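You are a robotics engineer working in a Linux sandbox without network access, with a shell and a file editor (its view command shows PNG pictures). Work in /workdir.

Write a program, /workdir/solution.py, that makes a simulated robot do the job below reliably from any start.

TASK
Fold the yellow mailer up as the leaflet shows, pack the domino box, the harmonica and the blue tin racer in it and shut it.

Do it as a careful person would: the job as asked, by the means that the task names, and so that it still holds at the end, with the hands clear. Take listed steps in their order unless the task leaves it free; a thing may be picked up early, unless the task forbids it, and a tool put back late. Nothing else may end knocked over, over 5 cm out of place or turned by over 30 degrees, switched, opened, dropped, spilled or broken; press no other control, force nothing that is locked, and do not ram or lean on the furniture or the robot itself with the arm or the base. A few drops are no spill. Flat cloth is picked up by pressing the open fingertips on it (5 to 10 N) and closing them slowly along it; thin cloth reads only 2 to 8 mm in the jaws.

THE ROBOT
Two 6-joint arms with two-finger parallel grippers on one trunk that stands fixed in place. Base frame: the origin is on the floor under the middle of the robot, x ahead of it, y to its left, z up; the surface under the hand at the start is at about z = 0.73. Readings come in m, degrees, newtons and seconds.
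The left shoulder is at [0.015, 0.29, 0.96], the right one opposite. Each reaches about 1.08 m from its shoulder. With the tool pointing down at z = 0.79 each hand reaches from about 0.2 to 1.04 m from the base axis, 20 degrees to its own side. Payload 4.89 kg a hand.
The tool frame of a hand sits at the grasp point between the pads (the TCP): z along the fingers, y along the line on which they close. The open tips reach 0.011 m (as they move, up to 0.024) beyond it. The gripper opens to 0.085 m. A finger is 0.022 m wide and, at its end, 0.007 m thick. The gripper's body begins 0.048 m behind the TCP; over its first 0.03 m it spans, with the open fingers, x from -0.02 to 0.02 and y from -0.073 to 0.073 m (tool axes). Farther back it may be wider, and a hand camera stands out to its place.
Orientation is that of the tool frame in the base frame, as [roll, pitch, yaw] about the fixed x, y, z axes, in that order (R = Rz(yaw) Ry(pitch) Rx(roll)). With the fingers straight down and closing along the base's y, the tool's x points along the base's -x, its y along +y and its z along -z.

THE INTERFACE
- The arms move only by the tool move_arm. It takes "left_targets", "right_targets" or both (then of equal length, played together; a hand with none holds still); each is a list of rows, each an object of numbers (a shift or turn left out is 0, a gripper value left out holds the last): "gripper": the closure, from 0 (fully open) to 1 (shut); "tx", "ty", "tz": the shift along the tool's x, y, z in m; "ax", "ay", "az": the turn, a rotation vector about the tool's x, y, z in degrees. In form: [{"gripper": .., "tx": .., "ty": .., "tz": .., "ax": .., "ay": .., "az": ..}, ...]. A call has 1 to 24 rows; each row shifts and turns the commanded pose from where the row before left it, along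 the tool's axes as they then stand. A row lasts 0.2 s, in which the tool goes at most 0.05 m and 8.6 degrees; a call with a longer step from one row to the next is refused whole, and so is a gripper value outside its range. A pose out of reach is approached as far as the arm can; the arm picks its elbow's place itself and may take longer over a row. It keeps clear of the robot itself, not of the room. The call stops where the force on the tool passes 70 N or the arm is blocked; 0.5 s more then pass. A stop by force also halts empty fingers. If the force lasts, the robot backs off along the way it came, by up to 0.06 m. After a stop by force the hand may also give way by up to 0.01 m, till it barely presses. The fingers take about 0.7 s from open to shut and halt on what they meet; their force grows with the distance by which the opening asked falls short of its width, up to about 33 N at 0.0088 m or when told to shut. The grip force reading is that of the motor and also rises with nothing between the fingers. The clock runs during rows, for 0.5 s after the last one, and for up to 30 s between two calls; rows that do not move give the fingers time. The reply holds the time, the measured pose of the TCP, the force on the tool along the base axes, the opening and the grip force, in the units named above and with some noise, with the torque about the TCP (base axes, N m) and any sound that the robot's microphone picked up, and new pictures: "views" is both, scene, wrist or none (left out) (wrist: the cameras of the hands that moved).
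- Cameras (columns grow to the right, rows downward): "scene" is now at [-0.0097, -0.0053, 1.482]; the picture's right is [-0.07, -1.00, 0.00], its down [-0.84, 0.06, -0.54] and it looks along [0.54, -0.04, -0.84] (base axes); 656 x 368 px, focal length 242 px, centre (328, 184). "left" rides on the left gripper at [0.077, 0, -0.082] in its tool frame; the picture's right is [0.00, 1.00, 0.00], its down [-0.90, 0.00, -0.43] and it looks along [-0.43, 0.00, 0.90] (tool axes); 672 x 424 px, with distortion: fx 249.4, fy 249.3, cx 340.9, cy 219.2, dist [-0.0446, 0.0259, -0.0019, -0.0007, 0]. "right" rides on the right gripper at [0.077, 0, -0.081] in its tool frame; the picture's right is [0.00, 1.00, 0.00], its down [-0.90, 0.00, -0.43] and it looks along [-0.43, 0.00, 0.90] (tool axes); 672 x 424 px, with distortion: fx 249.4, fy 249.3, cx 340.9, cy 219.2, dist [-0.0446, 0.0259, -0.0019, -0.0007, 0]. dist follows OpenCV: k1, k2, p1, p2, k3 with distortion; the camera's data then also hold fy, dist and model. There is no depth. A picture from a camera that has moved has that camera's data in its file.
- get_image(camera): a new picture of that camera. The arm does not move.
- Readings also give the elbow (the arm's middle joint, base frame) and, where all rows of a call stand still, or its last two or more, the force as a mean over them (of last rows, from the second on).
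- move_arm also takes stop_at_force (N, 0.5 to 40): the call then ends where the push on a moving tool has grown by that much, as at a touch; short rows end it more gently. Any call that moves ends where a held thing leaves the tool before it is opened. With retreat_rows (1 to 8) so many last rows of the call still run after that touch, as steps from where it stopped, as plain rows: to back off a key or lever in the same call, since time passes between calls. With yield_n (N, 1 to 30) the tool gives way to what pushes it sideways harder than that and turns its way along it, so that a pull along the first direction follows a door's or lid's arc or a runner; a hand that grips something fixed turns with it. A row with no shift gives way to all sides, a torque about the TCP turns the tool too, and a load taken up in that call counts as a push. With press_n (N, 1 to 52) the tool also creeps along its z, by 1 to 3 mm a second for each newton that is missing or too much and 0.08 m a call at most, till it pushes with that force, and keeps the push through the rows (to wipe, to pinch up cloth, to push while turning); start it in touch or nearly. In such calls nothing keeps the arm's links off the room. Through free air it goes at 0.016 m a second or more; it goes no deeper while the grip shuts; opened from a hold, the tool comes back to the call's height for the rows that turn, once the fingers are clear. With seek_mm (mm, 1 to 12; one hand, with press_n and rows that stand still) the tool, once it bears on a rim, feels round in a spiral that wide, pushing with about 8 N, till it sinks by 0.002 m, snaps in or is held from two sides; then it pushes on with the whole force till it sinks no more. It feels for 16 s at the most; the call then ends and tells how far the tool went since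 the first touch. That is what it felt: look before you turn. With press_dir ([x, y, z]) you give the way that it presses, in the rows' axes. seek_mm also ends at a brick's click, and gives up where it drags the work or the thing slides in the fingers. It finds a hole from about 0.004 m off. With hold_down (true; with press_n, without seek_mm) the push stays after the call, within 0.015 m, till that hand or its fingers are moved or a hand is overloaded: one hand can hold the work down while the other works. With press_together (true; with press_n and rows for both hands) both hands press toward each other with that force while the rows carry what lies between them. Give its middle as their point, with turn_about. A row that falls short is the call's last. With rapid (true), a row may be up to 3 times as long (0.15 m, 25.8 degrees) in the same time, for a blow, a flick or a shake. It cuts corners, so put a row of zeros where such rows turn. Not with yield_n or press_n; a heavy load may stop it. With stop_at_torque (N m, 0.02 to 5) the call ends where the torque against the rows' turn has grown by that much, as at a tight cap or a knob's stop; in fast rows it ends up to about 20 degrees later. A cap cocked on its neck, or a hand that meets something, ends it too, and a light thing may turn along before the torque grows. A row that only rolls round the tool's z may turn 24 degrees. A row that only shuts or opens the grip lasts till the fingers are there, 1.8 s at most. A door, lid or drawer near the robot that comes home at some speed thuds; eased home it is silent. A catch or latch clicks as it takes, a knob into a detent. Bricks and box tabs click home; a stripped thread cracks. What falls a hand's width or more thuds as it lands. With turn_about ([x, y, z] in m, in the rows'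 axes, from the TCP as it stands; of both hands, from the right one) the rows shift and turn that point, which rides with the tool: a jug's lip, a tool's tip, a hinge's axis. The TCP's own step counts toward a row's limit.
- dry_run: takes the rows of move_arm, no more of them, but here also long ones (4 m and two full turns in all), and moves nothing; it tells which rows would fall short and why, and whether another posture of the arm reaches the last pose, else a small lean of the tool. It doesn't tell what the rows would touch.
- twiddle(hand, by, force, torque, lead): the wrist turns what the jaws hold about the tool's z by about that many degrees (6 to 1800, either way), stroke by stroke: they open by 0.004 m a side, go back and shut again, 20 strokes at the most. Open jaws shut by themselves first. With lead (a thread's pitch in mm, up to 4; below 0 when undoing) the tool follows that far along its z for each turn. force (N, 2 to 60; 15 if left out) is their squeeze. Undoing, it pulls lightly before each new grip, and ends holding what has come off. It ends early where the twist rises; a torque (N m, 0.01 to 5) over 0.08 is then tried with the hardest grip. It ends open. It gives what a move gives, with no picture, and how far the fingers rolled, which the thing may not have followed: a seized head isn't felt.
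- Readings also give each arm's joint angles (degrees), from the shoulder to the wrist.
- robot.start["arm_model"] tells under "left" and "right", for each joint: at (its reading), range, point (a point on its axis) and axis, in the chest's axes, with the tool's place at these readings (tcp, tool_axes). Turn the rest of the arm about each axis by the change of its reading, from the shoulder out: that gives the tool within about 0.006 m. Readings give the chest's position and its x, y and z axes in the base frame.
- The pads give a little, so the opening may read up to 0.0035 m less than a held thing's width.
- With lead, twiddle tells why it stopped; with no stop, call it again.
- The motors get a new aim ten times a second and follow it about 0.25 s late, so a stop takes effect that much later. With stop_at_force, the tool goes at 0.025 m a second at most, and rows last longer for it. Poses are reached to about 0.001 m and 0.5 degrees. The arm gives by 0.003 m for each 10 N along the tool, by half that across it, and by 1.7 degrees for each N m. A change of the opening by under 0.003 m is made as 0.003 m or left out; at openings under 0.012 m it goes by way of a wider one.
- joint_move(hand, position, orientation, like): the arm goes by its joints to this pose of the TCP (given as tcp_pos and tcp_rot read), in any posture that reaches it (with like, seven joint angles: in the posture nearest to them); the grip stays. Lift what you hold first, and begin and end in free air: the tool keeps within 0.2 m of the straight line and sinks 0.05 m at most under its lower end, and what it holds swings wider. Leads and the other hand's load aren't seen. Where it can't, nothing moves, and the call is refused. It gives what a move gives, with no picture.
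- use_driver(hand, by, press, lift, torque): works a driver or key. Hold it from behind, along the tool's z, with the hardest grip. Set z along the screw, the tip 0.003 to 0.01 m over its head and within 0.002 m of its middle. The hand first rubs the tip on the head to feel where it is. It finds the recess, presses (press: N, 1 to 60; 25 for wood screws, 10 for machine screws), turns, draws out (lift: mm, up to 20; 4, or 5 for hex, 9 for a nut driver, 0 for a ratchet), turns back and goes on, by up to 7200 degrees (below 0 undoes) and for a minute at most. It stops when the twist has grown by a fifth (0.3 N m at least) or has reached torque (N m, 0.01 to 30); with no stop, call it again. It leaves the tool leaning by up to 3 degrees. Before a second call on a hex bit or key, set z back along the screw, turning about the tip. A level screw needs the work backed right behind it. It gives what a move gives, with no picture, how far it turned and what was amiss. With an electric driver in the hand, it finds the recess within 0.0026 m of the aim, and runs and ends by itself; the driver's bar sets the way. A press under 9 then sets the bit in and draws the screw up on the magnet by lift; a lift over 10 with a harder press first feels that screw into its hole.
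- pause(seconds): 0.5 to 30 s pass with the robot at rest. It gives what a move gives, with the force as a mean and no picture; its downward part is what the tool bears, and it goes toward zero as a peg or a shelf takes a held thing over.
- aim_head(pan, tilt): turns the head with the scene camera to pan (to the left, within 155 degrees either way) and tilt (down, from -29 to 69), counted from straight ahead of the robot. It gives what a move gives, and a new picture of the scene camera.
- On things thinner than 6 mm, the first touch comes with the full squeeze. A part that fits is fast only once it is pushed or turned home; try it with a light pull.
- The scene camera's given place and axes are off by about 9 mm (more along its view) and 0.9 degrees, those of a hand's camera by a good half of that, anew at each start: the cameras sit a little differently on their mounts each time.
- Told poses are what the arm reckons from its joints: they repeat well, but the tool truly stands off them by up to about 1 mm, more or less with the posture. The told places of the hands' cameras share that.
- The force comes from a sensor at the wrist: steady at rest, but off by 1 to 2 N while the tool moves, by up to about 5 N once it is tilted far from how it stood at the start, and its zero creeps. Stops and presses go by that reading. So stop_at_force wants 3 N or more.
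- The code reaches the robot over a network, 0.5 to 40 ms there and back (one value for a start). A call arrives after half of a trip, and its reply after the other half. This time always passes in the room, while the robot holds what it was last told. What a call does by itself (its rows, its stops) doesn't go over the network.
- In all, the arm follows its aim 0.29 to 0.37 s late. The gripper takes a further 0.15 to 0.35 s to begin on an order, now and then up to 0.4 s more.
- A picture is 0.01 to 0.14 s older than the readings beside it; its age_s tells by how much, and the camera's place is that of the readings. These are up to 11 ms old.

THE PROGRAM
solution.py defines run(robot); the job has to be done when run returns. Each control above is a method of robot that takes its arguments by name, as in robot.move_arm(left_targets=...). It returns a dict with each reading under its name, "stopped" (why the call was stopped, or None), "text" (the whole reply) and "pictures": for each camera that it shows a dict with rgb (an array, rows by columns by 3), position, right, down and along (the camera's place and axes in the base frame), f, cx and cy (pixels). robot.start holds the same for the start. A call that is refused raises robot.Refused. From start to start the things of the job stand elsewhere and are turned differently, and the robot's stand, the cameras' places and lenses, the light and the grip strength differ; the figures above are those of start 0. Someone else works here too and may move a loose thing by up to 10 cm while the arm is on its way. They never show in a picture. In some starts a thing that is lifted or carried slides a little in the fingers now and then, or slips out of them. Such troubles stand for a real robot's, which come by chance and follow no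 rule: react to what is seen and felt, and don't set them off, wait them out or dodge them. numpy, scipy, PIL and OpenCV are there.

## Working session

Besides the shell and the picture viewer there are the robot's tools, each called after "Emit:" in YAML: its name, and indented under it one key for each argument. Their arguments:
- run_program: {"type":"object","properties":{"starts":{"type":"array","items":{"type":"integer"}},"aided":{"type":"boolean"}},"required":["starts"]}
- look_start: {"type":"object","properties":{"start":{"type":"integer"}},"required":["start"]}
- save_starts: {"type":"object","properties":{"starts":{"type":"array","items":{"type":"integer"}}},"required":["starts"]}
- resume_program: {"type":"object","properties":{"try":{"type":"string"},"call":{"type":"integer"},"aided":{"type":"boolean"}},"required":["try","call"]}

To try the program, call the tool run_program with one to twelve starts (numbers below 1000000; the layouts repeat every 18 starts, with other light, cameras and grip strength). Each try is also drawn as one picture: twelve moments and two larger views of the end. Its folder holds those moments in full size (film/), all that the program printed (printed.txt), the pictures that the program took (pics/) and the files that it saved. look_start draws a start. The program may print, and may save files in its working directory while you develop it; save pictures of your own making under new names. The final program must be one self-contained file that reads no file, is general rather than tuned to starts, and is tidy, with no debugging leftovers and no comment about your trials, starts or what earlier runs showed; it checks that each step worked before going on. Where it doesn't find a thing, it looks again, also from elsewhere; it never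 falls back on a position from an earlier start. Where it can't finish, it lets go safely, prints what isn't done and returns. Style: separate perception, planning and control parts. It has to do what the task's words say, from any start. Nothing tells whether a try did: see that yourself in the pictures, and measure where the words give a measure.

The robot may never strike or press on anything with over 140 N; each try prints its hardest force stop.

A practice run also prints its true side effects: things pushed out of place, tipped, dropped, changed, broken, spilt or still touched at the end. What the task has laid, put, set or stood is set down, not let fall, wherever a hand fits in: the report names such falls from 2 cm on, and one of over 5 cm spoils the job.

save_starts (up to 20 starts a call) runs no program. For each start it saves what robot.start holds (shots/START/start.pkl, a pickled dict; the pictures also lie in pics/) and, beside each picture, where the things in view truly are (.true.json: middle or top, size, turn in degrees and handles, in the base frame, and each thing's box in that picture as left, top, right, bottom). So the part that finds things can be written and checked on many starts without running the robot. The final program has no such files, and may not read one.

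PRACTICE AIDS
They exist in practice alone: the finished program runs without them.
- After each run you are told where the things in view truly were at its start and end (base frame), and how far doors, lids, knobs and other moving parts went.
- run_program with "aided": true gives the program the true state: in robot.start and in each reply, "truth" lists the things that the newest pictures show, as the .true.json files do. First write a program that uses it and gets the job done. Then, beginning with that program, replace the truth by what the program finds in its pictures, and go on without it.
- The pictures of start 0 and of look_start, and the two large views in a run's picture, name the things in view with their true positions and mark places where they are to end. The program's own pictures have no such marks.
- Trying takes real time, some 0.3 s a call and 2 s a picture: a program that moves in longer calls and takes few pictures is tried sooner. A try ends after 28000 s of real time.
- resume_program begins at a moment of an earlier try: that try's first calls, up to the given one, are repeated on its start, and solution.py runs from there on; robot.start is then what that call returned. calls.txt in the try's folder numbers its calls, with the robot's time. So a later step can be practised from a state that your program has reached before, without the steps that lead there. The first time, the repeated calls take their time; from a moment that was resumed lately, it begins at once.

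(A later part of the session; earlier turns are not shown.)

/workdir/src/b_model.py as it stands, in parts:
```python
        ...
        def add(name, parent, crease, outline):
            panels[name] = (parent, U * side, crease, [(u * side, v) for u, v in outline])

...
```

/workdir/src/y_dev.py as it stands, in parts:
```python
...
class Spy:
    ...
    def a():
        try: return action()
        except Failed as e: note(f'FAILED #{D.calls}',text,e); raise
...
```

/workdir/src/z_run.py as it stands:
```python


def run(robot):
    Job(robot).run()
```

Emit:
run_program:
  starts: [57,65,28,42]
  aided: true

```text
start 57: the program ran to its end; ended at 869 s after 451 calls; force stops 0; side effects: none; picture: runs/061_start57/film.png
truly, at the start (base frame, m): yellow mailer middle [0.439, 0.201, 0.731], turned -104.0 degrees; domino box middle [0.551, -0.22, 0.748], turned -64.0 degrees; yellow mailer inside top [0.443, 0.2, 0.733], turned -104.0 degrees; harmonica middle [0.708, -0.153, 0.748], turned -63.0 degrees; blue tin racer middle [0.634, -0.184, 0.748], turned -73.0 degrees; posting board middle [0.616, -0.192, 0.734], turned -67.0 degrees; yellow mailer left back ear middle [0.559, 0.303, 0.731], turned to 0.0 degrees (shut 90.0, open 0.0); yellow mailer left outer wall middle [0.471, 0.333, 0.731], turned to 0.0 degrees (shut 90.0, open 0.0); yellow mailer left wall top middle [0.48, 0.368, 0.731], turned to 0.0 degrees (shut 90.0, open 0.0); yellow mailer back wall middle [0.531, 0.179, 0.731], turned to -0.0 degrees (shut 90.0, open 0.0); yellow mailer left lid wing middle [0.648, 0.27, 0.731], turned to 0.0 degrees (shut 90.0, open 0.0); yellow mailer left inner wall middle [0.488, 0.402, 0.731], turned to 0.0 degrees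 (shut 90.0, open 0.0); yellow mailer lid middle [0.62, 0.157, 0.731], turned to -0.0 degrees (shut 90.0, open 0.0); yellow mailer left front ear middle [0.379, 0.347, 0.731], turned to -0.0 degrees (shut 90.0, open 0.0); yellow mailer front wall middle [0.348, 0.223, 0.731], turned to 0.0 degrees (shut 90.0, open 0.0); yellow mailer right lid wing middle [0.594, 0.044, 0.731], turned to 0.0 degrees (shut 90.0, open 0.0)
truly, at the end (base frame, m): yellow mailer left wall top middle [0.482, 0.296, 0.797], turned to 89.8 degrees (shut 90.0, open 0.0); yellow mailer right wall top middle [0.439, 0.1, 0.797], turned to 89.0 degrees (shut 90.0, open 0.0); yellow mailer left lid wing middle [0.481, 0.288, 0.77], turned to 89.1 degrees (shut 90.0, open 0.0); yellow mailer left outer wall middle [0.483, 0.299, 0.764], turned to 89.6 degrees (shut 90.0, open 0.0); yellow mailer right lid wing middle [0.442, 0.107, 0.77], turned to 89.1 degrees (shut 90.0, open 0.0); yellow mailer right outer wall middle [0.439, 0.097, 0.764], turned to 89.6 degrees (shut 90.0, open 0.0); yellow mailer left inner wall middle [0.481, 0.292, 0.765], turned to 89.6 degrees (shut 90.0, open 0.0); yellow mailer right inner wall middle [0.44, 0.104, 0.765], turned to 90.4 degrees (shut 90.0, open 0.0); yellow mailer left front ear middle [0.448, 0.303, 0.763], turned to 89.5 degrees (shut 90.0, open 0.0); yellow mailer right front ear middle [0.406, 0.107, 0.763], turned to 89.5 degrees (shut 90.0, open 0.0); yellow mailer lid middle [0.461, 0.198, 0.795], turned to 90.8 degrees (shut 90.0, open 0.0); yellow mailer back wall middle [0.52, 0.185, 0.764], turned to 90.9 degrees (shut 90.0, open 0.0); yellow mailer tuck flap middle [0.403, 0.21, 0.764], turned to 88.8 degrees (shut 90.0, open 0.0);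 yellow mailer front wall middle [0.4, 0.211, 0.764], turned to 89.4 degrees (shut 90.0, open 0.0); posting board middle [0.616, -0.192, 0.734], turned -67.0 degrees; mailer leaflet middle [0.896, 0.171, 0.863], turned -80.0 degrees
truly, parts that move: yellow mailer left back ear turns from 90 (shut) to 0 (open) degrees: 0 at the start, -72.9 to 154.3 on the way, 89.6 at the end; yellow mailer left outer wall turns from 90 (shut) to 0 (open) degrees: 0 at the start, -0.1 to 91 on the way, 89.6 at the end; yellow mailer left wall top turns from 90 (shut) to 0 (open) degrees: 0 at the start, -3 to 92 on the way, 89.8 at the end; yellow mailer back wall turns from 90 (shut) to 0 (open) degrees: -0 at the start, -0.1 to 159.5 on the way, 90.9 at the end; yellow mailer left lid wing turns from 90 (shut) to 0 (open) degrees: 0 at the start, 0 to 146.8 on the way, 89.1 at the end; yellow mailer left inner wall turns from 90 (shut) to 0 (open) degrees: 0 at the start, -0.1 to 126.3 on the way, 89.6 at the end; yellow mailer lid turns from 90 (shut) to 0 (open) degrees: -0 at the start, -82.8 to 90.8 on the way, 90.8 at the end; yellow mailer left front ear turns from 90 (shut) to 0 (open) degrees: -0 at the start, -72.1 to 154 on the way, 89.5 at the end
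The mailer is folded, packed and shut.

start 65: the program ran to its end; ended at 828 s after 427 calls; force stops 0; side effects: none; picture: runs/061_start65/film.png
truly, at the start (base frame, m): yellow mailer middle [0.428, 0.097, 0.731], turned -99.0 degrees; domino box middle [0.529, -0.254, 0.748], turned -107.0 degrees; yellow mailer inside top [0.432, 0.096, 0.733], turned -99.0 degrees; harmonica middle [0.689, -0.312, 0.748], turned -106.0 degrees; blue tin racer middle [0.614, -0.284, 0.748], turned -116.0 degrees; yellow mailer lid middle [0.613, 0.068, 0.731], turned to -0.0 degrees (shut 90.0, open 0.0); yellow mailer left lid wing middle [0.631, 0.183, 0.731], turned to 0.0 degrees (shut 90.0, open 0.0); yellow mailer back wall middle [0.521, 0.083, 0.731], turned to -0.0 degrees (shut 90.0, open 0.0); yellow mailer tuck flap middle [0.7, 0.055, 0.731], turned to -0.0 degrees (shut 90.0, open 0.0); yellow mailer left back ear middle [0.54, 0.209, 0.731], turned to 0.0 degrees (shut 90.0, open 0.0); yellow mailer right lid wing middle [0.596, -0.047, 0.731], turned to 0.0 degrees (shut 90.0, open 0.0); yellow mailer right back ear middle [0.501, -0.043, 0.731], turned to 0.0 degrees (shut 90.0, open 0.0); posting board middle [0.595, -0.278, 0.734], turned -110.0 degrees; yellow mailer left outer wall middle [0.449, 0.231, 0.731], turned to 0.0 degrees (shut 90.0, open 0.0); yellow mailer left wall top middle [0.455, 0.267, 0.731], turned to 0.0 degrees (shut 90.0, open 0.0); yellow mailer left inner wall middle [0.46, 0.302, 0.731], turned to 0.0 degrees (shut 90.0, open 0.0)
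truly, at the end (base frame, m): yellow mailer left wall top middle [0.441, 0.227, 0.796], turned to 90.6 degrees (shut 90.0, open 0.0); yellow mailer right wall top middle [0.428, 0.027, 0.796], turned to 90.6 degrees (shut 90.0, open 0.0); yellow mailer left lid wing middle [0.44, 0.22, 0.771], turned to 89.1 degrees (shut 90.0, open 0.0); yellow mailer left outer wall middle [0.441, 0.231, 0.764], turned to 89.6 degrees (shut 90.0, open 0.0); yellow mailer right lid wing middle [0.429, 0.035, 0.771], turned to 89.1 degrees (shut 90.0, open 0.0); yellow mailer right outer wall middle [0.428, 0.024, 0.764], turned to 89.6 degrees (shut 90.0, open 0.0); yellow mailer left inner wall middle [0.44, 0.224, 0.764], turned to 88.8 degrees (shut 90.0, open 0.0); yellow mailer right inner wall middle [0.428, 0.031, 0.764], turned to 88.8 degrees (shut 90.0, open 0.0); yellow mailer right front ear middle [0.394, 0.03, 0.763], turned to 89.5 degrees (shut 90.0, open 0.0); yellow mailer lid middle [0.435, 0.127, 0.795], turned to 90.6 degrees (shut 90.0, open 0.0); yellow mailer back wall middle [0.495, 0.124, 0.764], turned to 91.0 degrees (shut 90.0, open 0.0); yellow mailer tuck flap middle [0.375, 0.131, 0.764], turned to 89.0 degrees (shut 90.0, open 0.0); yellow mailer front wall middle [0.372, 0.131, 0.764], turned to 89.3 degrees (shut 90.0, open 0.0); posting board middle [0.595, -0.278, 0.734], turned -110.0 degrees
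truly, parts that move: yellow mailer lid turns from 90 (shut) to 0 (open) degrees: -0 at the start, -82.3 to 90.6 on the way, 90.6 at the end; yellow mailer left lid wing turns from 90 (shut) to 0 (open) degrees: 0 at the start, 0 to 146.8 on the way, 89.1 at the end; yellow mailer back wall turns from 90 (shut) to 0 (open) degrees: -0 at the start, -0.1 to 159.6 on the way, 91 at the end; yellow mailer tuck flap turns from 90 (shut) to 0 (open) degrees: -0 at the start, -31.4 to 107.6 on the way, 89 at the end; yellow mailer left back ear turns from 90 (shut) to 0 (open) degrees: 0 at the start, -73.4 to 152.2 on the way, 89.6 at the end; yellow mailer right lid wing turns from 90 (shut) to 0 (open) degrees: 0 at the start, -3.8 to 147.1 on the way, 89.1 at the end; yellow mailer right back ear turns from 90 (shut) to 0 (open) degrees: 0 at the start, -73.4 to 153.1 on the way, 89.6 at the end; yellow mailer left outer wall turns from 90 (shut) to 0 (open) degrees: 0 at the start, -0.1 to 90.6 on the way, 89.6 at the end
The mailer is folded, packed and shut.

start 28: the program ran to its end; ended at 873 s after 465 calls; force stops 0; side effects: none; picture: runs/061_start28/film.png
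truly, at the start (base frame, m): yellow mailer middle [0.393, 0.2, 0.731], turned -102.0 degrees; domino box middle [0.54, -0.156, 0.748], turned -90.0 degrees; yellow mailer inside top [0.397, 0.199, 0.733], turned -102.0 degrees; harmonica middle [0.709, -0.164, 0.748], turned -89.0 degrees; blue tin racer middle [0.63, -0.16, 0.748], turned -99.0 degrees; yellow mailer left lid wing middle [0.599, 0.276, 0.731], turned to 0.0 degrees (shut 90.0, open 0.0); yellow mailer lid middle [0.575, 0.162, 0.731], turned to -0.0 degrees (shut 90.0, open 0.0); yellow mailer left back ear middle [0.509, 0.306, 0.731], turned to 0.0 degrees (shut 90.0, open 0.0); yellow mailer back wall middle [0.485, 0.181, 0.731], turned to -0.0 degrees (shut 90.0, open 0.0); yellow mailer tuck flap middle [0.662, 0.144, 0.731], turned to -0.0 degrees (shut 90.0, open 0.0); yellow mailer left outer wall middle [0.42, 0.333, 0.731], turned to 0.0 degrees (shut 90.0, open 0.0); yellow mailer right lid wing middle [0.553, 0.048, 0.731], turned to 0.0 degrees (shut 90.0, open 0.0); yellow mailer left wall top middle [0.427, 0.368, 0.731], turned to 0.0 degrees (shut 90.0, open 0.0); yellow mailer right back ear middle [0.458, 0.056, 0.731], turned to 0.0 degrees (shut 90.0, open 0.0); yellow mailer left inner wall middle [0.435, 0.402, 0.731], turned to 0.0 degrees (shut 90.0, open 0.0); posting board middle [0.61, -0.159, 0.734], turned -93.0 degrees
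truly, at the end (base frame, m): yellow mailer left wall top middle [0.464, 0.3, 0.797], turned to 89.3 degrees (shut 90.0, open 0.0); yellow mailer right wall top middle [0.455, 0.1, 0.797], turned to 88.9 degrees (shut 90.0, open 0.0); yellow mailer left lid wing middle [0.464, 0.292, 0.771], turned to 89.1 degrees (shut 90.0, open 0.0); yellow mailer left outer wall middle [0.464, 0.303, 0.764], turned to 89.6 degrees (shut 90.0, open 0.0); yellow mailer right lid wing middle [0.455, 0.107, 0.771], turned to 89.1 degrees (shut 90.0, open 0.0); yellow mailer right outer wall middle [0.454, 0.096, 0.764], turned to 89.6 degrees (shut 90.0, open 0.0); yellow mailer left inner wall middle [0.464, 0.296, 0.765], turned to 90.1 degrees (shut 90.0, open 0.0); yellow mailer right inner wall middle [0.455, 0.103, 0.765], turned to 90.5 degrees (shut 90.0, open 0.0); yellow mailer right front ear middle [0.42, 0.101, 0.763], turned to 89.5 degrees (shut 90.0, open 0.0); yellow mailer lid middle [0.46, 0.2, 0.795], turned to 90.7 degrees (shut 90.0, open 0.0); yellow mailer back wall middle [0.52, 0.197, 0.764], turned to 90.9 degrees (shut 90.0, open 0.0); yellow mailer tuck flap middle [0.4, 0.202, 0.764], turned to 89.0 degrees (shut 90.0, open 0.0); yellow mailer front wall middle [0.397, 0.203, 0.764], turned to 89.5 degrees (shut 90.0, open 0.0); posting board middle [0.61, -0.159, 0.734], turned -93.0 degrees
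truly, parts that move: yellow mailer left lid wing turns from 90 (shut) to 0 (open) degrees: 0 at the start, 0 to 146.9 on the way, 89.1 at the end; yellow mailer lid turns from 90 (shut) to 0 (open) degrees: -0 at the start, -82.4 to 90.7 on the way, 90.7 at the end; yellow mailer left back ear turns from 90 (shut) to 0 (open) degrees: 0 at the start, -71.5 to 153.9 on the way, 89.6 at the end; yellow mailer back wall turns from 90 (shut) to 0 (open) degrees: -0 at the start, -0.1 to 159 on the way, 90.9 at the end; yellow mailer tuck flap turns from 90 (shut) to 0 (open) degrees: -0 at the start, -32.3 to 107.5 on the way, 89 at the end; yellow mailer left outer wall turns from 90 (shut) to 0 (open) degrees: 0 at the start, 0 to 91.2 on the way, 89.6 at the end; yellow mailer right lid wing turns from 90 (shut) to 0 (open) degrees: 0 at the start, -4 to 146.9 on the way, 89.1 at the end; yellow mailer left wall top turns from 90 (shut) to 0 (open) degrees: 0 at the start, -2.9 to 91.4 on the way, 89.3 at the end
The mailer is folded, packed and shut.

start 42: the program ran to its end; ended at 811 s after 426 calls; force stops 0; side effects: none; picture: runs/061_start42/film.png
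truly, at the start (base frame, m): yellow mailer middle [0.455, 0.099, 0.731], turned -93.0 degrees; domino box middle [0.377, -0.25, 0.748], turned -103.0 degrees; yellow mailer inside top [0.459, 0.099, 0.733], turned -93.0 degrees; harmonica middle [0.541, -0.297, 0.748], turned -102.0 degrees; blue tin racer middle [0.464, -0.275, 0.748], turned -112.0 degrees; yellow mailer lid middle [0.641, 0.09, 0.731], turned to -0.0 degrees (shut 90.0, open 0.0); yellow mailer back wall middle [0.549, 0.094, 0.731], turned to -0.0 degrees (shut 90.0, open 0.0); yellow mailer left lid wing middle [0.648, 0.206, 0.731], turned to 0.0 degrees (shut 90.0, open 0.0); yellow mailer tuck flap middle [0.73, 0.085, 0.731], turned to -0.0 degrees (shut 90.0, open 0.0); posting board middle [0.445, -0.27, 0.734], turned -106.0 degrees; yellow mailer left back ear middle [0.554, 0.222, 0.731], turned to 0.0 degrees (shut 90.0, open 0.0); yellow mailer right lid wing middle [0.636, -0.026, 0.731], turned to 0.0 degrees (shut 90.0, open 0.0); yellow mailer right back ear middle [0.541, -0.033, 0.731], turned to 0.0 degrees (shut 90.0, open 0.0); yellow mailer left outer wall middle [0.462, 0.235, 0.731], turned to 0.0 degrees (shut 90.0, open 0.0); mailer leaflet middle [0.918, 0.119, 0.863], turned -105.0 degrees; yellow mailer left wall top middle [0.464, 0.271, 0.731], turned to 0.0 degrees (shut 90.0, open 0.0)
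truly, at the end (base frame, m): yellow mailer right wall top middle [0.446, 0.018, 0.797], turned to 88.9 degrees (shut 90.0, open 0.0); yellow mailer left wall top middle [0.454, 0.218, 0.796], turned to 91.1 degrees (shut 90.0, open 0.0); yellow mailer right lid wing middle [0.446, 0.026, 0.771], turned to 89.1 degrees (shut 90.0, open 0.0); yellow mailer right outer wall middle [0.446, 0.015, 0.764], turned to 89.6 degrees (shut 90.0, open 0.0); yellow mailer left lid wing middle [0.454, 0.21, 0.771], turned to 89.1 degrees (shut 90.0, open 0.0); yellow mailer left outer wall middle [0.454, 0.222, 0.764], turned to 89.6 degrees (shut 90.0, open 0.0); yellow mailer right inner wall middle [0.446, 0.022, 0.765], turned to 90.4 degrees (shut 90.0, open 0.0); yellow mailer left inner wall middle [0.454, 0.214, 0.764], turned to 88.3 degrees (shut 90.0, open 0.0); yellow mailer lid middle [0.45, 0.118, 0.795], turned to 90.2 degrees (shut 90.0, open 0.0); yellow mailer back wall middle [0.511, 0.116, 0.764], turned to 90.9 degrees (shut 90.0, open 0.0); yellow mailer tuck flap middle [0.391, 0.12, 0.765], turned to 89.4 degrees (shut 90.0, open 0.0); yellow mailer front wall middle [0.388, 0.121, 0.764], turned to 89.4 degrees (shut 90.0, open 0.0); posting board middle [0.445, -0.27, 0.734], turned -106.0 degrees
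truly, parts that move: yellow mailer lid turns from 90 (shut) to 0 (open) degrees: -0 at the start, -83.1 to 90.2 on the way, 90.2 at the end; yellow mailer back wall turns from 90 (shut) to 0 (open) degrees: -0 at the start, -0.1 to 159.2 on the way, 90.9 at the end; yellow mailer left lid wing turns from 90 (shut) to 0 (open) degrees: 0 at the start, 0 to 147.7 on the way, 89.1 at the end; yellow mailer tuck flap turns from 90 (shut) to 0 (open) degrees: -0 at the start, -32.6 to 109.1 on the way, 89.4 at the end; yellow mailer left back ear turns from 90 (shut) to 0 (open) degrees: 0 at the start, -72.1 to 154 on the way, 89.6 at the end; yellow mailer right lid wing turns from 90 (shut) to 0 (open) degrees: 0 at the start, -4.1 to 146.6 on the way, 89.1 at the end; yellow mailer right back ear turns from 90 (shut) to 0 (open) degrees: 0 at the start, -72.1 to 156 on the way, 89.6 at the end; yellow mailer left outer wall turns from 90 (shut) to 0 (open) degrees: 0 at the start, -0.1 to 90.4 on the way, 89.6 at the end
The mailer is folded, packed and shut.
```

```bash
cd /workdir; sed -n '31,$p' src/b_model.py; sed -n '1,/^class Room/p' src/c_see.py; cat src/[a-x]_*.py src/z_run.py > tmp/final.py; python3 - <<'E'
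import ast,re
s=open('/workdir/tmp/final.py').read(); t=ast.parse(s)
names=set()
for n in ast.walk(t):
    if isinstance(n,(ast.FunctionDef,ast.ClassDef)): names.add(n.name)
    if isinstance(n,(ast.Import,ast.ImportFrom)): names|={a.asname or a.name for a in n.names}
for n in t.body:
    if isinstance(n,ast.Assign):
        for x in ast.walk(n.targets[0]):
            if isinstance(x,ast.Name): names.add(x.id)
print([n for n in names if len(re.findall(r'\b'+n+r'\b',s))<2], len(s.splitlines()), max(map(len,s.splitlines())), sum(len(l)>120 for l in s.splitlines()))
E
```

```text
        half = [(175.3, 58.5), (239, 56), (239, 46), (241.6, 44), (241.6, 23), (238.8, 21)]
        add(('inner', side), ('top', side), 175.3, [*half, *[(u, -v) for u, v in half[::-1]]])
        add(('wing', side), 'lid', 92, [(92, 128), (102, 130), (120, 141), (134, 156), (148, 178), (148, 219), (92, 239)])
    return panels


PANELS = cut_panels()


def placements(angles):
    """The rotation and shift that take each panel from the flat blank to where the creases' angles put it."""
    placed = {None: (np.eye(3), W * (MAT + CARD / 2))}
    for name, (parent, out, crease, _) in PANELS.items():
        (R, shift), fold = placed[parent], turn(np.cross(out, W), angles.get(name, 0))
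        placed[name] = R @ fold, shift + R @ (out - fold @ out) * crease
    return placed


def spread(outline):
    """Points along a panel's outline with the outward normals there, and points all over the panel."""
    corners, points, normals = np.array(outline, np.float32), [], []
    winding = np.sign(cv2.contourArea(corners, True))
    for a, b in zip(corners, np.roll(corners, -1, 0)):
        count = max(1, int(np.linalg.norm(b - a) / 5))
        points += [(*(a + (b - a) * (k + 0.5) / count), 0) for k in range(count)]
        normals += [np.cross(unit([*(b - a), 0]), W) * winding] * count
    grid = [(u, v, 0) for u in range(-240, 241, 20) for v in range(-110, 301, 20)
            if cv2.pointPolygonTest(corners, (u, v), True) > 5]
    return np.array(points), np.array(normals), np.array(grid, float).reshape(-1, 3)


SPREADS = {name: spread(panel[3]) for name, panel in PANELS.items()}


class Shape:
    """The mailer with its creases at given angles, in its own frame."""

    def __init__(self, angles):
        self.angles, edge, outward, faces, inside, self.slabs = angles, [], [], [], [], []
        for name, (R, shift) in list(placements(angles).items())[1:]:
            points, normals, grid = SPREADS[name]
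            edge.append(points @ R.T + shift)
            outward.append(normals @ R.T)
            faces.append(np.tile(R[:, 2], (len(points), 1)))
            inside.append(grid @ R.T + shift)
            self.slabs.append(np.array(PANELS[name][3]) @ R[:, :2].T + shift)
        self.edge, self.outward, self.faces, self.inside = map(np.vstack, (edge, outward, faces, inside))


# ---------------------------------------------------------------- perception: the mailer and the table

MOUNT_ERRORS = {'scene': (9, 9, 14, 1, 1, 1), 'left': (5, 5, 8, 0.6, 0.6, 0.6), 'right': (5, 5, 8, 0.6, 0.6, 0.6)}
ASTRAY = 25


def sample(image, pixels):
    """An image's values at pixels, and 0 outside it."""
    flat = np.nan_to_num(pixels, nan=-9).reshape(-1, 2)
    return map_coordinates(image, flat.T[::-1], order=1).reshape(pixels.shape[:-1])


class View:
    """A picture with the camera that took it. The mount is the camera's error: a shift and a turn in its own axes."""

    def __init__(self, camera, picture, mount):
        self.camera, self.mount, self.rgb = camera, mount, picture['rgb'].astype(np.float32)
        self.position = 1000 * np.array(picture['position'])
        self.axes = np.array([picture[axis] for axis in ('right', 'down', 'along')])
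        self.focal, self.centre = vec(picture['f'], picture.get('fy', picture['f'])), vec(picture['cx'], picture['cy'])
        self.distortion = picture.get('dist', np.zeros(5))
        red, green, blue = cv2.GaussianBlur(self.rgb, (0, 0), 0.7).transpose(2, 0, 1)
        self.warmth = red - blue
        self.yellow = np.clip((self.warmth / (red + green + blue + 20) - 0.2) / 0.07, 0, 1) * (green > 0.55 * red)
        self.green = ((green - red) / (red + green + blue + 110) > 0.042) & (green > blue)

    def project(self, points, mount=None):
        """The pixels that show points of the base frame."""
        mount = self.mount if mount is None else mount
        x, y, z = np.moveaxis(((points - self.position) @ self.axes.T - mount[:3]) @ turn(mount[3:], 1), -1, 0)
        z = np.maximum(z, 0.35 * np.hypot(x, y) + 1e-6)
        x, y = x / z, y / z
        (k1, k2, p1, p2, k3), r = self.distortion, x * x + y * y
        radial = 1 + r * (k1 + r * (k2 + r * k3))
        bent = x * radial + 2 * p1 * x * y + p2 * (r + 2 * x * x), y * radial + p1 * (r + 2 * y * y) + 2 * p2 * x * y
        return np.stack(bent, -1) * self.focal + self.centre

    def shows(self, pixels, margin=4):
        return ((pixels >= margin) & (pixels < vec(*self.yellow.shape[::-1]) - margin)).all(-1)

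    def cover(self, frame, shape):
        """The pixels that the mailer covers."""
        mask = np.zeros(self.yellow.shape, np.uint8)
        for slab in shape.slabs:
            cv2.fillPoly(mask, [np.int32(self.project(frame.to_base(slab)) * 16)], 1, shift=4)
        return mask

    def silhouette(self, frame, shape):
        """The edge points that stand against the background: their numbers, their faces, pixels and normals."""
        eye = frame.from_base(self.position) - shape.edge
        across = np.cross(eye, np.cross(shape.faces, shape.outward))
        across /= np.linalg.norm(across, axis=1, keepdims=True)
        across *= np.sign((across * shape.outward).sum(1, keepdims=True))
        face = np.sign((across * shape.faces).sum(1, keepdims=True)) * CARD / 2
        points = shape.edge + face * shape.faces
        pixels = self.project(frame.to_base(points))
        along = self.project(frame.to_base(points + np.cross(shape.faces, shape.outward))) - pixels
        normals = along[:, ::-1] * (1, -1) / (np.linalg.norm(along, axis=1, keepdims=True) + 1e-9)
        normals *= np.sign(((self.project(frame.to_base(points + across)) - pixels) * normals).sum(1, keepdims=True))
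        mask = self.cover(frame, shape).astype(np.float32)
        free = sample(mask, pixels[:, None] + normals[:, None] * vec(2, 4, 6)[:, None]).max(1) < 0.1
        numbers = np.flatnonzero(free & self.shows(pixels, 8))
        return numbers, face[numbers], pixels[numbers], normals[numbers]

    def edges(self, pixels, normals, reach):
        """How far along their normals yellow card ends, nearest to pixels; nan where it does not."""
        steps = np.arange(-reach - 4, reach + 4.1, 0.5)
        line = pixels[:, None] + normals[:, None] * steps[:, None]
        yellow, warmth = sample(self.yellow, line), sample(self.warmth, line)
        ends = (yellow[:, 2:-14] + yellow[:, 4:-12] > 1.4) & (yellow[:, 12:-4] + yellow[:, 14:-2] < 0.6)
        ends &= (yellow[:, 7:-9] >= 0.5) & (yellow[:, 8:-8] < 0.5) & self.shows(line[:, 8:-8])
        at = np.where(ends, np.abs(steps[8:-8]), 99).argmin(1)[:, None] + np.arange(2, 14)
        fall = np.maximum(-np.diff(np.take_along_axis(warmth, at, 1)), 0) ** 2 + 1e-6
        return np.where(ends.any(1), (fall * (steps[at][:, 1:] - 0.25)).sum(1) / fall.sum(1), np.nan)


def search(views, frame, shape, radius, swing):
    """The frame within a radius and a swing of the given one in which the shape best covers what is yellow."""
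    shifts = np.arange(-radius, radius + 1, radius / 11)
    grid = np.stack(np.meshgrid(shifts, shifts, 0), -1).reshape(-1, 1, 3)
    yaws = np.arange(-swing, swing + 0.1, min(swing / 4, 7.5))
    scores = np.zeros((len(yaws), len(grid)))
    for view in views:
        numbers = view.silhouette(frame, shape)[0][::3]
        ring = shape.edge[numbers] + 14 * shape.outward[numbers]
        points = np.vstack([shape.inside[::2], ring])
        weights = np.r_[np.ones(len(points) - len(ring)), -np.ones(len(ring))]
        for score, yaw in zip(scores, yaws):
            pixels = view.project(frame.to_base(points @ turn(W, yaw).T + grid))
            score += sample(view.yellow, pixels) @ weights
    best_yaw, best = np.unravel_index(scores.argmax(), scores.shape)
    return frame.moved(*grid[best, 0, :2], yaws[best_yaw])


def fit(views, frame, angles, creases=(), cameras=(), reaches=(12, 6, 3, 3)):
    """Fits the mailer's frame, the angles of some creases and the mounts of some cameras to the edges in the views.

    Returns the frame, the angles and the share of the silhouette that lies on an edge. The mounts change in place.
    """
    mounts = {view.camera: view.mount for view in views}
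    spreads = np.r_[30, 30, 10, [8] * len(creases), np.ravel([MOUNT_ERRORS[camera] for camera in cameras])]
    limits = np.r_[[np.inf] * 3, [16] * len(creases), [np.inf] * 6 * len(cameras)]

    def unpack(x):
        found = {**angles, **{name: angles.get(name, 0) + change for name, change in zip(creases, x[3:])}}
        return frame.moved(*x[:3]), found, {**mounts, **dict(zip(cameras, x[3 + len(creases):].reshape(-1, 6)))}

    def errors(x):
        place, found, mount = unpack(x)
        form = Shape(found) if creases else shape
        misses = [((view.project(place.to_base(form.edge[numbers] + face * form.faces[numbers]), mount[view.camera])
                    - pixels) * normals).sum(1) for view, numbers, face, pixels, normals in matches]
        return np.concatenate([*misses, x / spreads])

    x = np.r_[np.zeros(3 + len(creases)), np.ravel([mounts[camera] for camera in cameras])]
    for reach in reaches:
        place, found, _ = unpack(x)
        shape, matches, expected = Shape(found), [], 0
        for view in views:
            numbers, face, pixels, normals = view.silhouette(place, shape)
            offsets = view.edges(pixels, normals, reach)
            seen = np.isfinite(offsets)
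            matches.append((view, numbers[seen], face[seen], (pixels + normals * offsets[:, None])[seen], normals[seen]))
            expected += len(numbers)
        result = least_squares(errors, x, bounds=(-limits, limits), loss='cauchy', f_scale=reach / 4, x_scale=spreads, max_nfev=15)
        x = result.x
        for camera in cameras:
            mounts[camera][:] = unpack(x)[2][camera]
    return *unpack(x)[:2], (np.abs(result.fun[:-len(x)]) < 1.5).sum() / max(expected, 1)


def misfit(views, frame, angles):
    """The areas, in cm2, in which the views show the mat where the mailer should be, and yellow where it should not."""
    shape, areas = Shape(angles), np.zeros(2)
    for view in views:
        cover, scale = view.cover(frame, shape), np.linalg.norm(view.position - frame.origin) / view.focal[0] / 10
        areas += scale ** 2 * vec((view.green & cv2.erode(cover, None)).sum(), view.yellow[cv2.dilate(cover, None) == 0].sum())
    return areas


def recognise(views, frame, angles, states, creases):
    """Tells in which of some states the mailer is, the first being the likeliest, and fits its frame and some creases."""
    def likeliest(place):
        costs = [misfit(views, place, {**angles, **state}).sum() + 4 * (state is not states[0]) for state in states]
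        return fit(views, place, {**angles, **states[np.argmin(costs)]}, creases)[:2]

    found = [likeliest(frame)]
    if misfit(views, *found[0])[0] > ASTRAY:
        for guess in ({**angles, **states[0]}, angles):
            shape = Shape(guess)
            found.append(likeliest(search(views, search(views, frame, shape, 130, 45), shape, 22, 8)))
    best = min(found, key=lambda candidate: misfit(views, *candidate).sum())
    if misfit(views, *best)[0] > 4 * ASTRAY:
        raise Failed('the mailer does not look as it should')
    return best


def table_map(view, image, level=0.0):
    """An image of a view as seen from above, with a pixel for each 4 mm of the table, and those pixels' places."""
    places = np.stack(np.meshgrid(np.arange(100, 1200, 4.0), np.arange(-800, 800, 4.0), TABLE + level, indexing='ij'), -1)[:, :, 0]
    pixels = view.project(places).astype(np.float32)
    return cv2.remap(image.astype(np.float32), pixels, None, cv2.INTER_LINEAR), places


def find_blank(view):
    """The frame of the flat blank, or None."""
    yellow, places = table_map(view, view.yellow)
    count, labels, stats, _ = cv2.connectedComponentsWithStats(cv2.erode(np.uint8(yellow > 0.5), np.ones((3, 3))))
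    if count < 2:
        return None
    x, y, _ = places[labels == 1 + stats[1:, cv2.CC_STAT_AREA].argmax()].mean(0)
    flat = Shape({})
    frame = search([view], search([view], Frame(x, y, -90), flat, 110, 180), flat, 22, 8)
    frame, _, share = fit([view], frame, {}, reaches=(5, 3))
    return frame if share > 0.3 else None


class Eyes:
    """Takes pictures, and keeps what is known of how the cameras sit."""

    def __init__(self, robot):
        self.robot, self.mounts = robot, {camera: np.zeros(6) for camera in MOUNT_ERRORS}

    def look(self, *cameras):
        return [View(camera, self.robot.get_image(camera=camera)['pictures'][camera], self.mounts[camera])
                for camera in cameras or self.mounts]


class Room:
[] 1703 135 29
```

```bash
cd /workdir; cp tmp/final.py solution.py; cp tmp/final.py tmp/final_v1.py; python3 -m py_compile solution.py
```

```text
(no output)
```

Emit:
run_program:
  starts: [100,101,102,103,104,105,106,107,108,109]

```text
start 100: the program ran to its end; ended at 893 s after 460 calls; force stops 0; side effects: none; picture: runs/062_start100/film.png
truly, at the start (base frame, m): yellow mailer middle [0.393, 0.2, 0.731], turned -102.0 degrees; domino box middle [0.54, -0.156, 0.748], turned -90.0 degrees; yellow mailer inside top [0.397, 0.199, 0.733], turned -102.0 degrees; harmonica middle [0.709, -0.164, 0.748], turned -89.0 degrees; blue tin racer middle [0.63, -0.16, 0.748], turned -99.0 degrees; yellow mailer left lid wing middle [0.599, 0.276, 0.731], turned to 0.0 degrees (shut 90.0, open 0.0); yellow mailer left back ear middle [0.509, 0.306, 0.731], turned to 0.0 degrees (shut 90.0, open 0.0); yellow mailer lid middle [0.575, 0.162, 0.731], turned to -0.0 degrees (shut 90.0, open 0.0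); yellow mailer tuck flap middle [0.662, 0.144, 0.731], turned to -0.0 degrees (shut 90.0, open 0.0); posting board middle [0.61, -0.159, 0.734], turned -93.0 degrees; yellow mailer back wall middle [0.485, 0.181, 0.731], turned to -0.0 degrees (shut 90.0, open 0.0); yellow mailer left outer wall middle [0.42, 0.333, 0.731], turned to 0.0 degrees (shut 90.0, open 0.0); yellow mailer left wall top middle [0.427, 0.368, 0.731], turned to 0.0 degrees (shut 90.0, open 0.0); yellow mailer left inner wall middle [0.435, 0.402, 0.731], turned to 0.0 degrees (shut 90.0, open 0.0); yellow mailer right lid wing middle [0.553, 0.048, 0.731], turned to 0.0 degrees (shut 90.0, open 0.0); mailer leaflet middle [0.928, 0.193, 0.863], turned -100.0 degrees
truly, at the end (base frame, m): yellow mailer left wall top middle [0.442, 0.302, 0.797], turned to 89.8 degrees (shut 90.0, open 0.0); yellow mailer right wall top middle [0.439, 0.102, 0.797], turned to 89.1 degrees (shut 90.0, open 0.0); yellow mailer left lid wing middle [0.443, 0.294, 0.77], turned to 89.1 degrees (shut 90.0, open 0.0); yellow mailer left outer wall middle [0.442, 0.306, 0.764], turned to 89.6 degrees (shut 90.0, open 0.0); yellow mailer right lid wing middle [0.439, 0.11, 0.77], turned to 89.1 degrees (shut 90.0, open 0.0); yellow mailer right outer wall middle [0.439, 0.098, 0.764], turned to 89.6 degrees (shut 90.0, open 0.0); yellow mailer left inner wall middle [0.442, 0.298, 0.765], turned to 89.6 degrees (shut 90.0, open 0.0); yellow mailer right inner wall middle [0.439, 0.106, 0.765], turned to 90.3 degrees (shut 90.0, open 0.0); yellow mailer lid middle [0.441, 0.202, 0.794], turned to 90.9 degrees (shut 90.0, open 0.0); yellow mailer back wall middle [0.501, 0.201, 0.764], turned to 91.0 degrees (shut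 90.0, open 0.0); yellow mailer tuck flap middle [0.382, 0.203, 0.763], turned to 88.7 degrees (shut 90.0, open 0.0); yellow mailer front wall middle [0.379, 0.203, 0.764], turned to 89.4 degrees (shut 90.0, open 0.0); posting board middle [0.61, -0.159, 0.734], turned -93.0 degrees
truly, parts that move: yellow mailer left lid wing turns from 90 (shut) to 0 (open) degrees: 0 at the start, 0 to 146.8 on the way, 89.1 at the end; yellow mailer left back ear turns from 90 (shut) to 0 (open) degrees: 0 at the start, -72.5 to 154.2 on the way, 89.6 at the end; yellow mailer lid turns from 90 (shut) to 0 (open) degrees: -0 at the start, -82.1 to 90.9 on the way, 90.9 at the end; yellow mailer tuck flap turns from 90 (shut) to 0 (open) degrees: -0 at the start, -31.1 to 108.5 on the way, 88.7 at the end; yellow mailer back wall turns from 90 (shut) to 0 (open) degrees: -0 at the start, -0.1 to 159.3 on the way, 91 at the end; yellow mailer left outer wall turns from 90 (shut) to 0 (open) degrees: 0 at the start, 0 to 90.8 on the way, 89.6 at the end; yellow mailer left wall top turns from 90 (shut) to 0 (open) degrees: 0 at the start, -3.2 to 91.8 on the way, 89.8 at the end; yellow mailer left inner wall turns from 90 (shut) to 0 (open) degrees: 0 at the start, -0.1 to 127.1 on the way, 89.6 at the end
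The mailer is folded, packed and shut.

start 101: the program ran to its end; ended at 756 s after 427 calls; force stops 1, the hardest at 71 N; side effects: harmonica was dropped, not set down; harmonica was let fall 6 cm into its place; picture: runs/062_start101/film.png
truly, at the start (base frame, m): yellow mailer middle [0.428, 0.097, 0.731], turned -99.0 degrees; domino box middle [0.529, -0.254, 0.748], turned -107.0 degrees; yellow mailer inside top [0.432, 0.096, 0.733], turned -99.0 degrees; harmonica middle [0.689, -0.312, 0.748], turned -106.0 degrees; blue tin racer middle [0.614, -0.285, 0.748], turned -116.0 degrees; posting board middle [0.595, -0.278, 0.734], turned -110.0 degrees; yellow mailer left lid wing middle [0.631, 0.183, 0.731], turned to 0.0 degrees (shut 90.0, open 0.0); yellow mailer left back ear middle [0.54, 0.208, 0.731], turned to 0.0 degrees (shut 90.0, open 0.0); yellow mailer lid middle [0.613, 0.068, 0.731], turned to -0.0 degrees (shut 90.0, open 0.0); yellow mailer back wall middle [0.522, 0.082, 0.731], turned to -0.0 degrees (shut 90.0, open 0.0); yellow mailer tuck flap middle [0.7, 0.055, 0.731], turned to -0.0 degrees (shut 90.0, open 0.0); yellow mailer left outer wall middle [0.449, 0.231, 0.731], turned to 0.0 degrees (shut 90.0, open 0.0); yellow mailer left wall top middle [0.455, 0.267, 0.731], turned to 0.0 degrees (shut 90.0, open 0.0); yellow mailer left inner wall middle [0.46, 0.301, 0.731], turned to 0.0 degrees (shut 90.0, open 0.0); yellow mailer right lid wing middle [0.596, -0.047, 0.731], turned to 0.0 degrees (shut 90.0, open 0.0); yellow mailer right inner wall middle [0.397, -0.108, 0.731], turned to 0.0 degrees (shut 90.0, open 0.0)
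truly, at the end (base frame, m): yellow mailer middle [0.435, 0.123, 0.731], turned -93.0 degrees; domino box middle [0.523, -0.253, 0.748], turned -107.0 degrees; yellow mailer inside top [0.439, 0.123, 0.733], turned -93.0 degrees; harmonica middle [0.573, -0.214, 0.752], turned -92.0 degrees; blue tin racer middle [0.615, -0.286, 0.748], turned -118.0 degrees; yellow mailer lid middle [0.539, 0.118, 0.84], turned to -43.1 degrees (shut 90.0, open 0.0); yellow mailer tuck flap middle [0.599, 0.116, 0.905], turned to 4.5 degrees (shut 90.0, open 0.0); yellow mailer left lid wing middle [0.545, 0.234, 0.84], turned to -0.2 degrees (shut 90.0, open 0.0); yellow mailer right lid wing middle [0.535, 0.002, 0.84], turned to -1.1 degrees (shut 90.0, open 0.0); yellow mailer back wall middle [0.497, 0.12, 0.764], turned to 89.2 degrees (shut 90.0, open 0.0); yellow mailer right wall top middle [0.431, 0.023, 0.796], turned to 91.8 degrees (shut 90.0, open 0.0); yellow mailer left wall top middle [0.44, 0.223, 0.796], turned to 90.5 degrees (shut 90.0, open 0.0); yellow mailer right back ear middle [0.465, 0.021, 0.763], turned to 89.5 degrees (shut 90.0, open 0.0); yellow mailer left inner wall middle [0.44, 0.219, 0.764], turned to 88.9 degrees (shut 90.0, open 0.0); yellow mailer right inner wall middle [0.431, 0.027, 0.764], turned to 87.6 degrees (shut 90.0, open 0.0); yellow mailer front wall middle [0.374, 0.126, 0.764], turned to 89.4 degrees (shut 90.0, open 0.0)
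truly, parts that move: yellow mailer left lid wing turns from 90 (shut) to 0 (open) degrees: 0 at the start, -0.2 to 0.5 on the way, -0.2 at the end; yellow mailer left back ear turns from 90 (shut) to 0 (open) degrees: 0 at the start, -69.1 to 155 on the way, 89.5 at the end; yellow mailer lid turns from 90 (shut) to 0 (open) degrees: -0 at the start, -81.6 to 7.1 on the way, -43.1 at the end; yellow mailer back wall turns from 90 (shut) to 0 (open) degrees: -0 at the start, -0.1 to 158.2 on the way, 89.2 at the end; yellow mailer tuck flap turns from 90 (shut) to 0 (open) degrees: -0 at the start, -32.2 to 90.1 on the way, 4.5 at the end; yellow mailer left outer wall turns from 90 (shut) to 0 (open) degrees: 0 at the start, 0 to 92.1 on the way, 89.6 at the end; yellow mailer left wall top turns from 90 (shut) to 0 (open) degrees: 0 at the start, -3 to 91.9 on the way, 90.5 at the end; yellow mailer left inner wall turns from 90 (shut) to 0 (open) degrees: 0 at the start, 0 to 125 on the way, 88.9 at the end
the left side wall: stopped in row 2 (left hand): the force on the tool passed its limit at 71 N (the readings are from after the stop); the commanded pose is now the measured one
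packing the harmonica: it slipped from the fingers
packing the harmonica: it is not to be seen
packing the harmonica: it is not to be seen
packing the harmonica: it is not to be seen
packing the harmonica: it is not to be seen
packing the harmonica: it is not to be seen
Not done: packing the harmonica, packing the racer, packing the domino box, checking the contents, the right wing, the left wing, the tuck flap, shutting the lid

start 102: the program ran to its end; ended at 743 s after 421 calls; force stops 0; side effects: none; picture: runs/062_start102/film.png
truly, at the start (base frame, m): yellow mailer middle [0.499, 0.193, 0.731], turned -91.0 degrees; domino box middle [0.557, -0.182, 0.748], turned 93.0 degrees; yellow mailer inside top [0.503, 0.193, 0.733], turned -91.0 degrees; harmonica middle [0.387, -0.182, 0.748], turned 94.0 degrees; blue tin racer middle [0.467, -0.182, 0.748], turned 84.0 degrees; yellow mailer left lid wing middle [0.688, 0.307, 0.731], turned to 0.0 degrees (shut 90.0, open 0.0); yellow mailer left back ear middle [0.594, 0.319, 0.731], turned to 0.0 degrees (shut 90.0, open 0.0); yellow mailer lid middle [0.685, 0.191, 0.731], turned to -0.0 degrees (shut 90.0, open 0.0); yellow mailer back wall middle [0.593, 0.192, 0.731], turned to -0.0 degrees (shut 90.0, open 0.0); yellow mailer tuck flap middle [0.774, 0.189, 0.731], turned to -0.0 degrees (shut 90.0, open 0.0); yellow mailer left outer wall middle [0.501, 0.329, 0.731], turned to 0.0 degrees (shut 90.0, open 0.0); yellow mailer left wall top middle [0.502, 0.365, 0.731], turned to 0.0 degrees (shut 90.0, open 0.0); mailer leaflet middle [0.956, 0.237, 0.863], turned -105.0 degrees; yellow mailer left inner wall middle [0.502, 0.401, 0.731], turned to 0.0 degrees (shut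 90.0, open 0.0); yellow mailer right lid wing middle [0.685, 0.074, 0.731], turned to 0.0 degrees (shut 90.0, open 0.0); posting board middle [0.487, -0.182, 0.734], turned 90.0 degrees
truly, at the end (base frame, m): yellow mailer middle [0.494, 0.196, 0.731], turned -87.0 degrees; domino box middle [0.557, -0.182, 0.748], turned 93.0 degrees; yellow mailer inside top [0.498, 0.196, 0.733], turned -87.0 degrees; harmonica middle [0.471, -0.025, 0.744], turned -3.0 degrees; blue tin racer middle [0.467, -0.182, 0.748], turned 84.0 degrees; yellow mailer lid middle [0.6, 0.201, 0.838], turned to -45.1 degrees (shut 90.0, open 0.0); yellow mailer tuck flap middle [0.662, 0.204, 0.901], turned to 4.5 degrees (shut 90.0, open 0.0); yellow mailer right lid wing middle [0.606, 0.085, 0.838], turned to -1.2 degrees (shut 90.0, open 0.0); yellow mailer left lid wing middle [0.594, 0.317, 0.839], turned to 0.3 degrees (shut 90.0, open 0.0); yellow mailer back wall middle [0.556, 0.199, 0.764], turned to 89.1 degrees (shut 90.0, open 0.0); yellow mailer right wall top middle [0.499, 0.096, 0.797], turned to 90.4 degrees (shut 90.0, open 0.0); yellow mailer left wall top middle [0.489, 0.296, 0.796], turned to 90.5 degrees (shut 90.0, open 0.0); yellow mailer right back ear middle [0.534, 0.097, 0.763], turned to 89.5 degrees (shut 90.0, open 0.0); yellow mailer right inner wall middle [0.499, 0.099, 0.764], turned to 89.0 degrees (shut 90.0, open 0.0); yellow mailer front wall middle [0.432, 0.193, 0.764], turned to 89.3 degrees (shut 90.0, open 0.0); yellow mailer left inner wall middle [0.489, 0.292, 0.764], turned to 88.9 degrees (shut 90.0, open 0.0)
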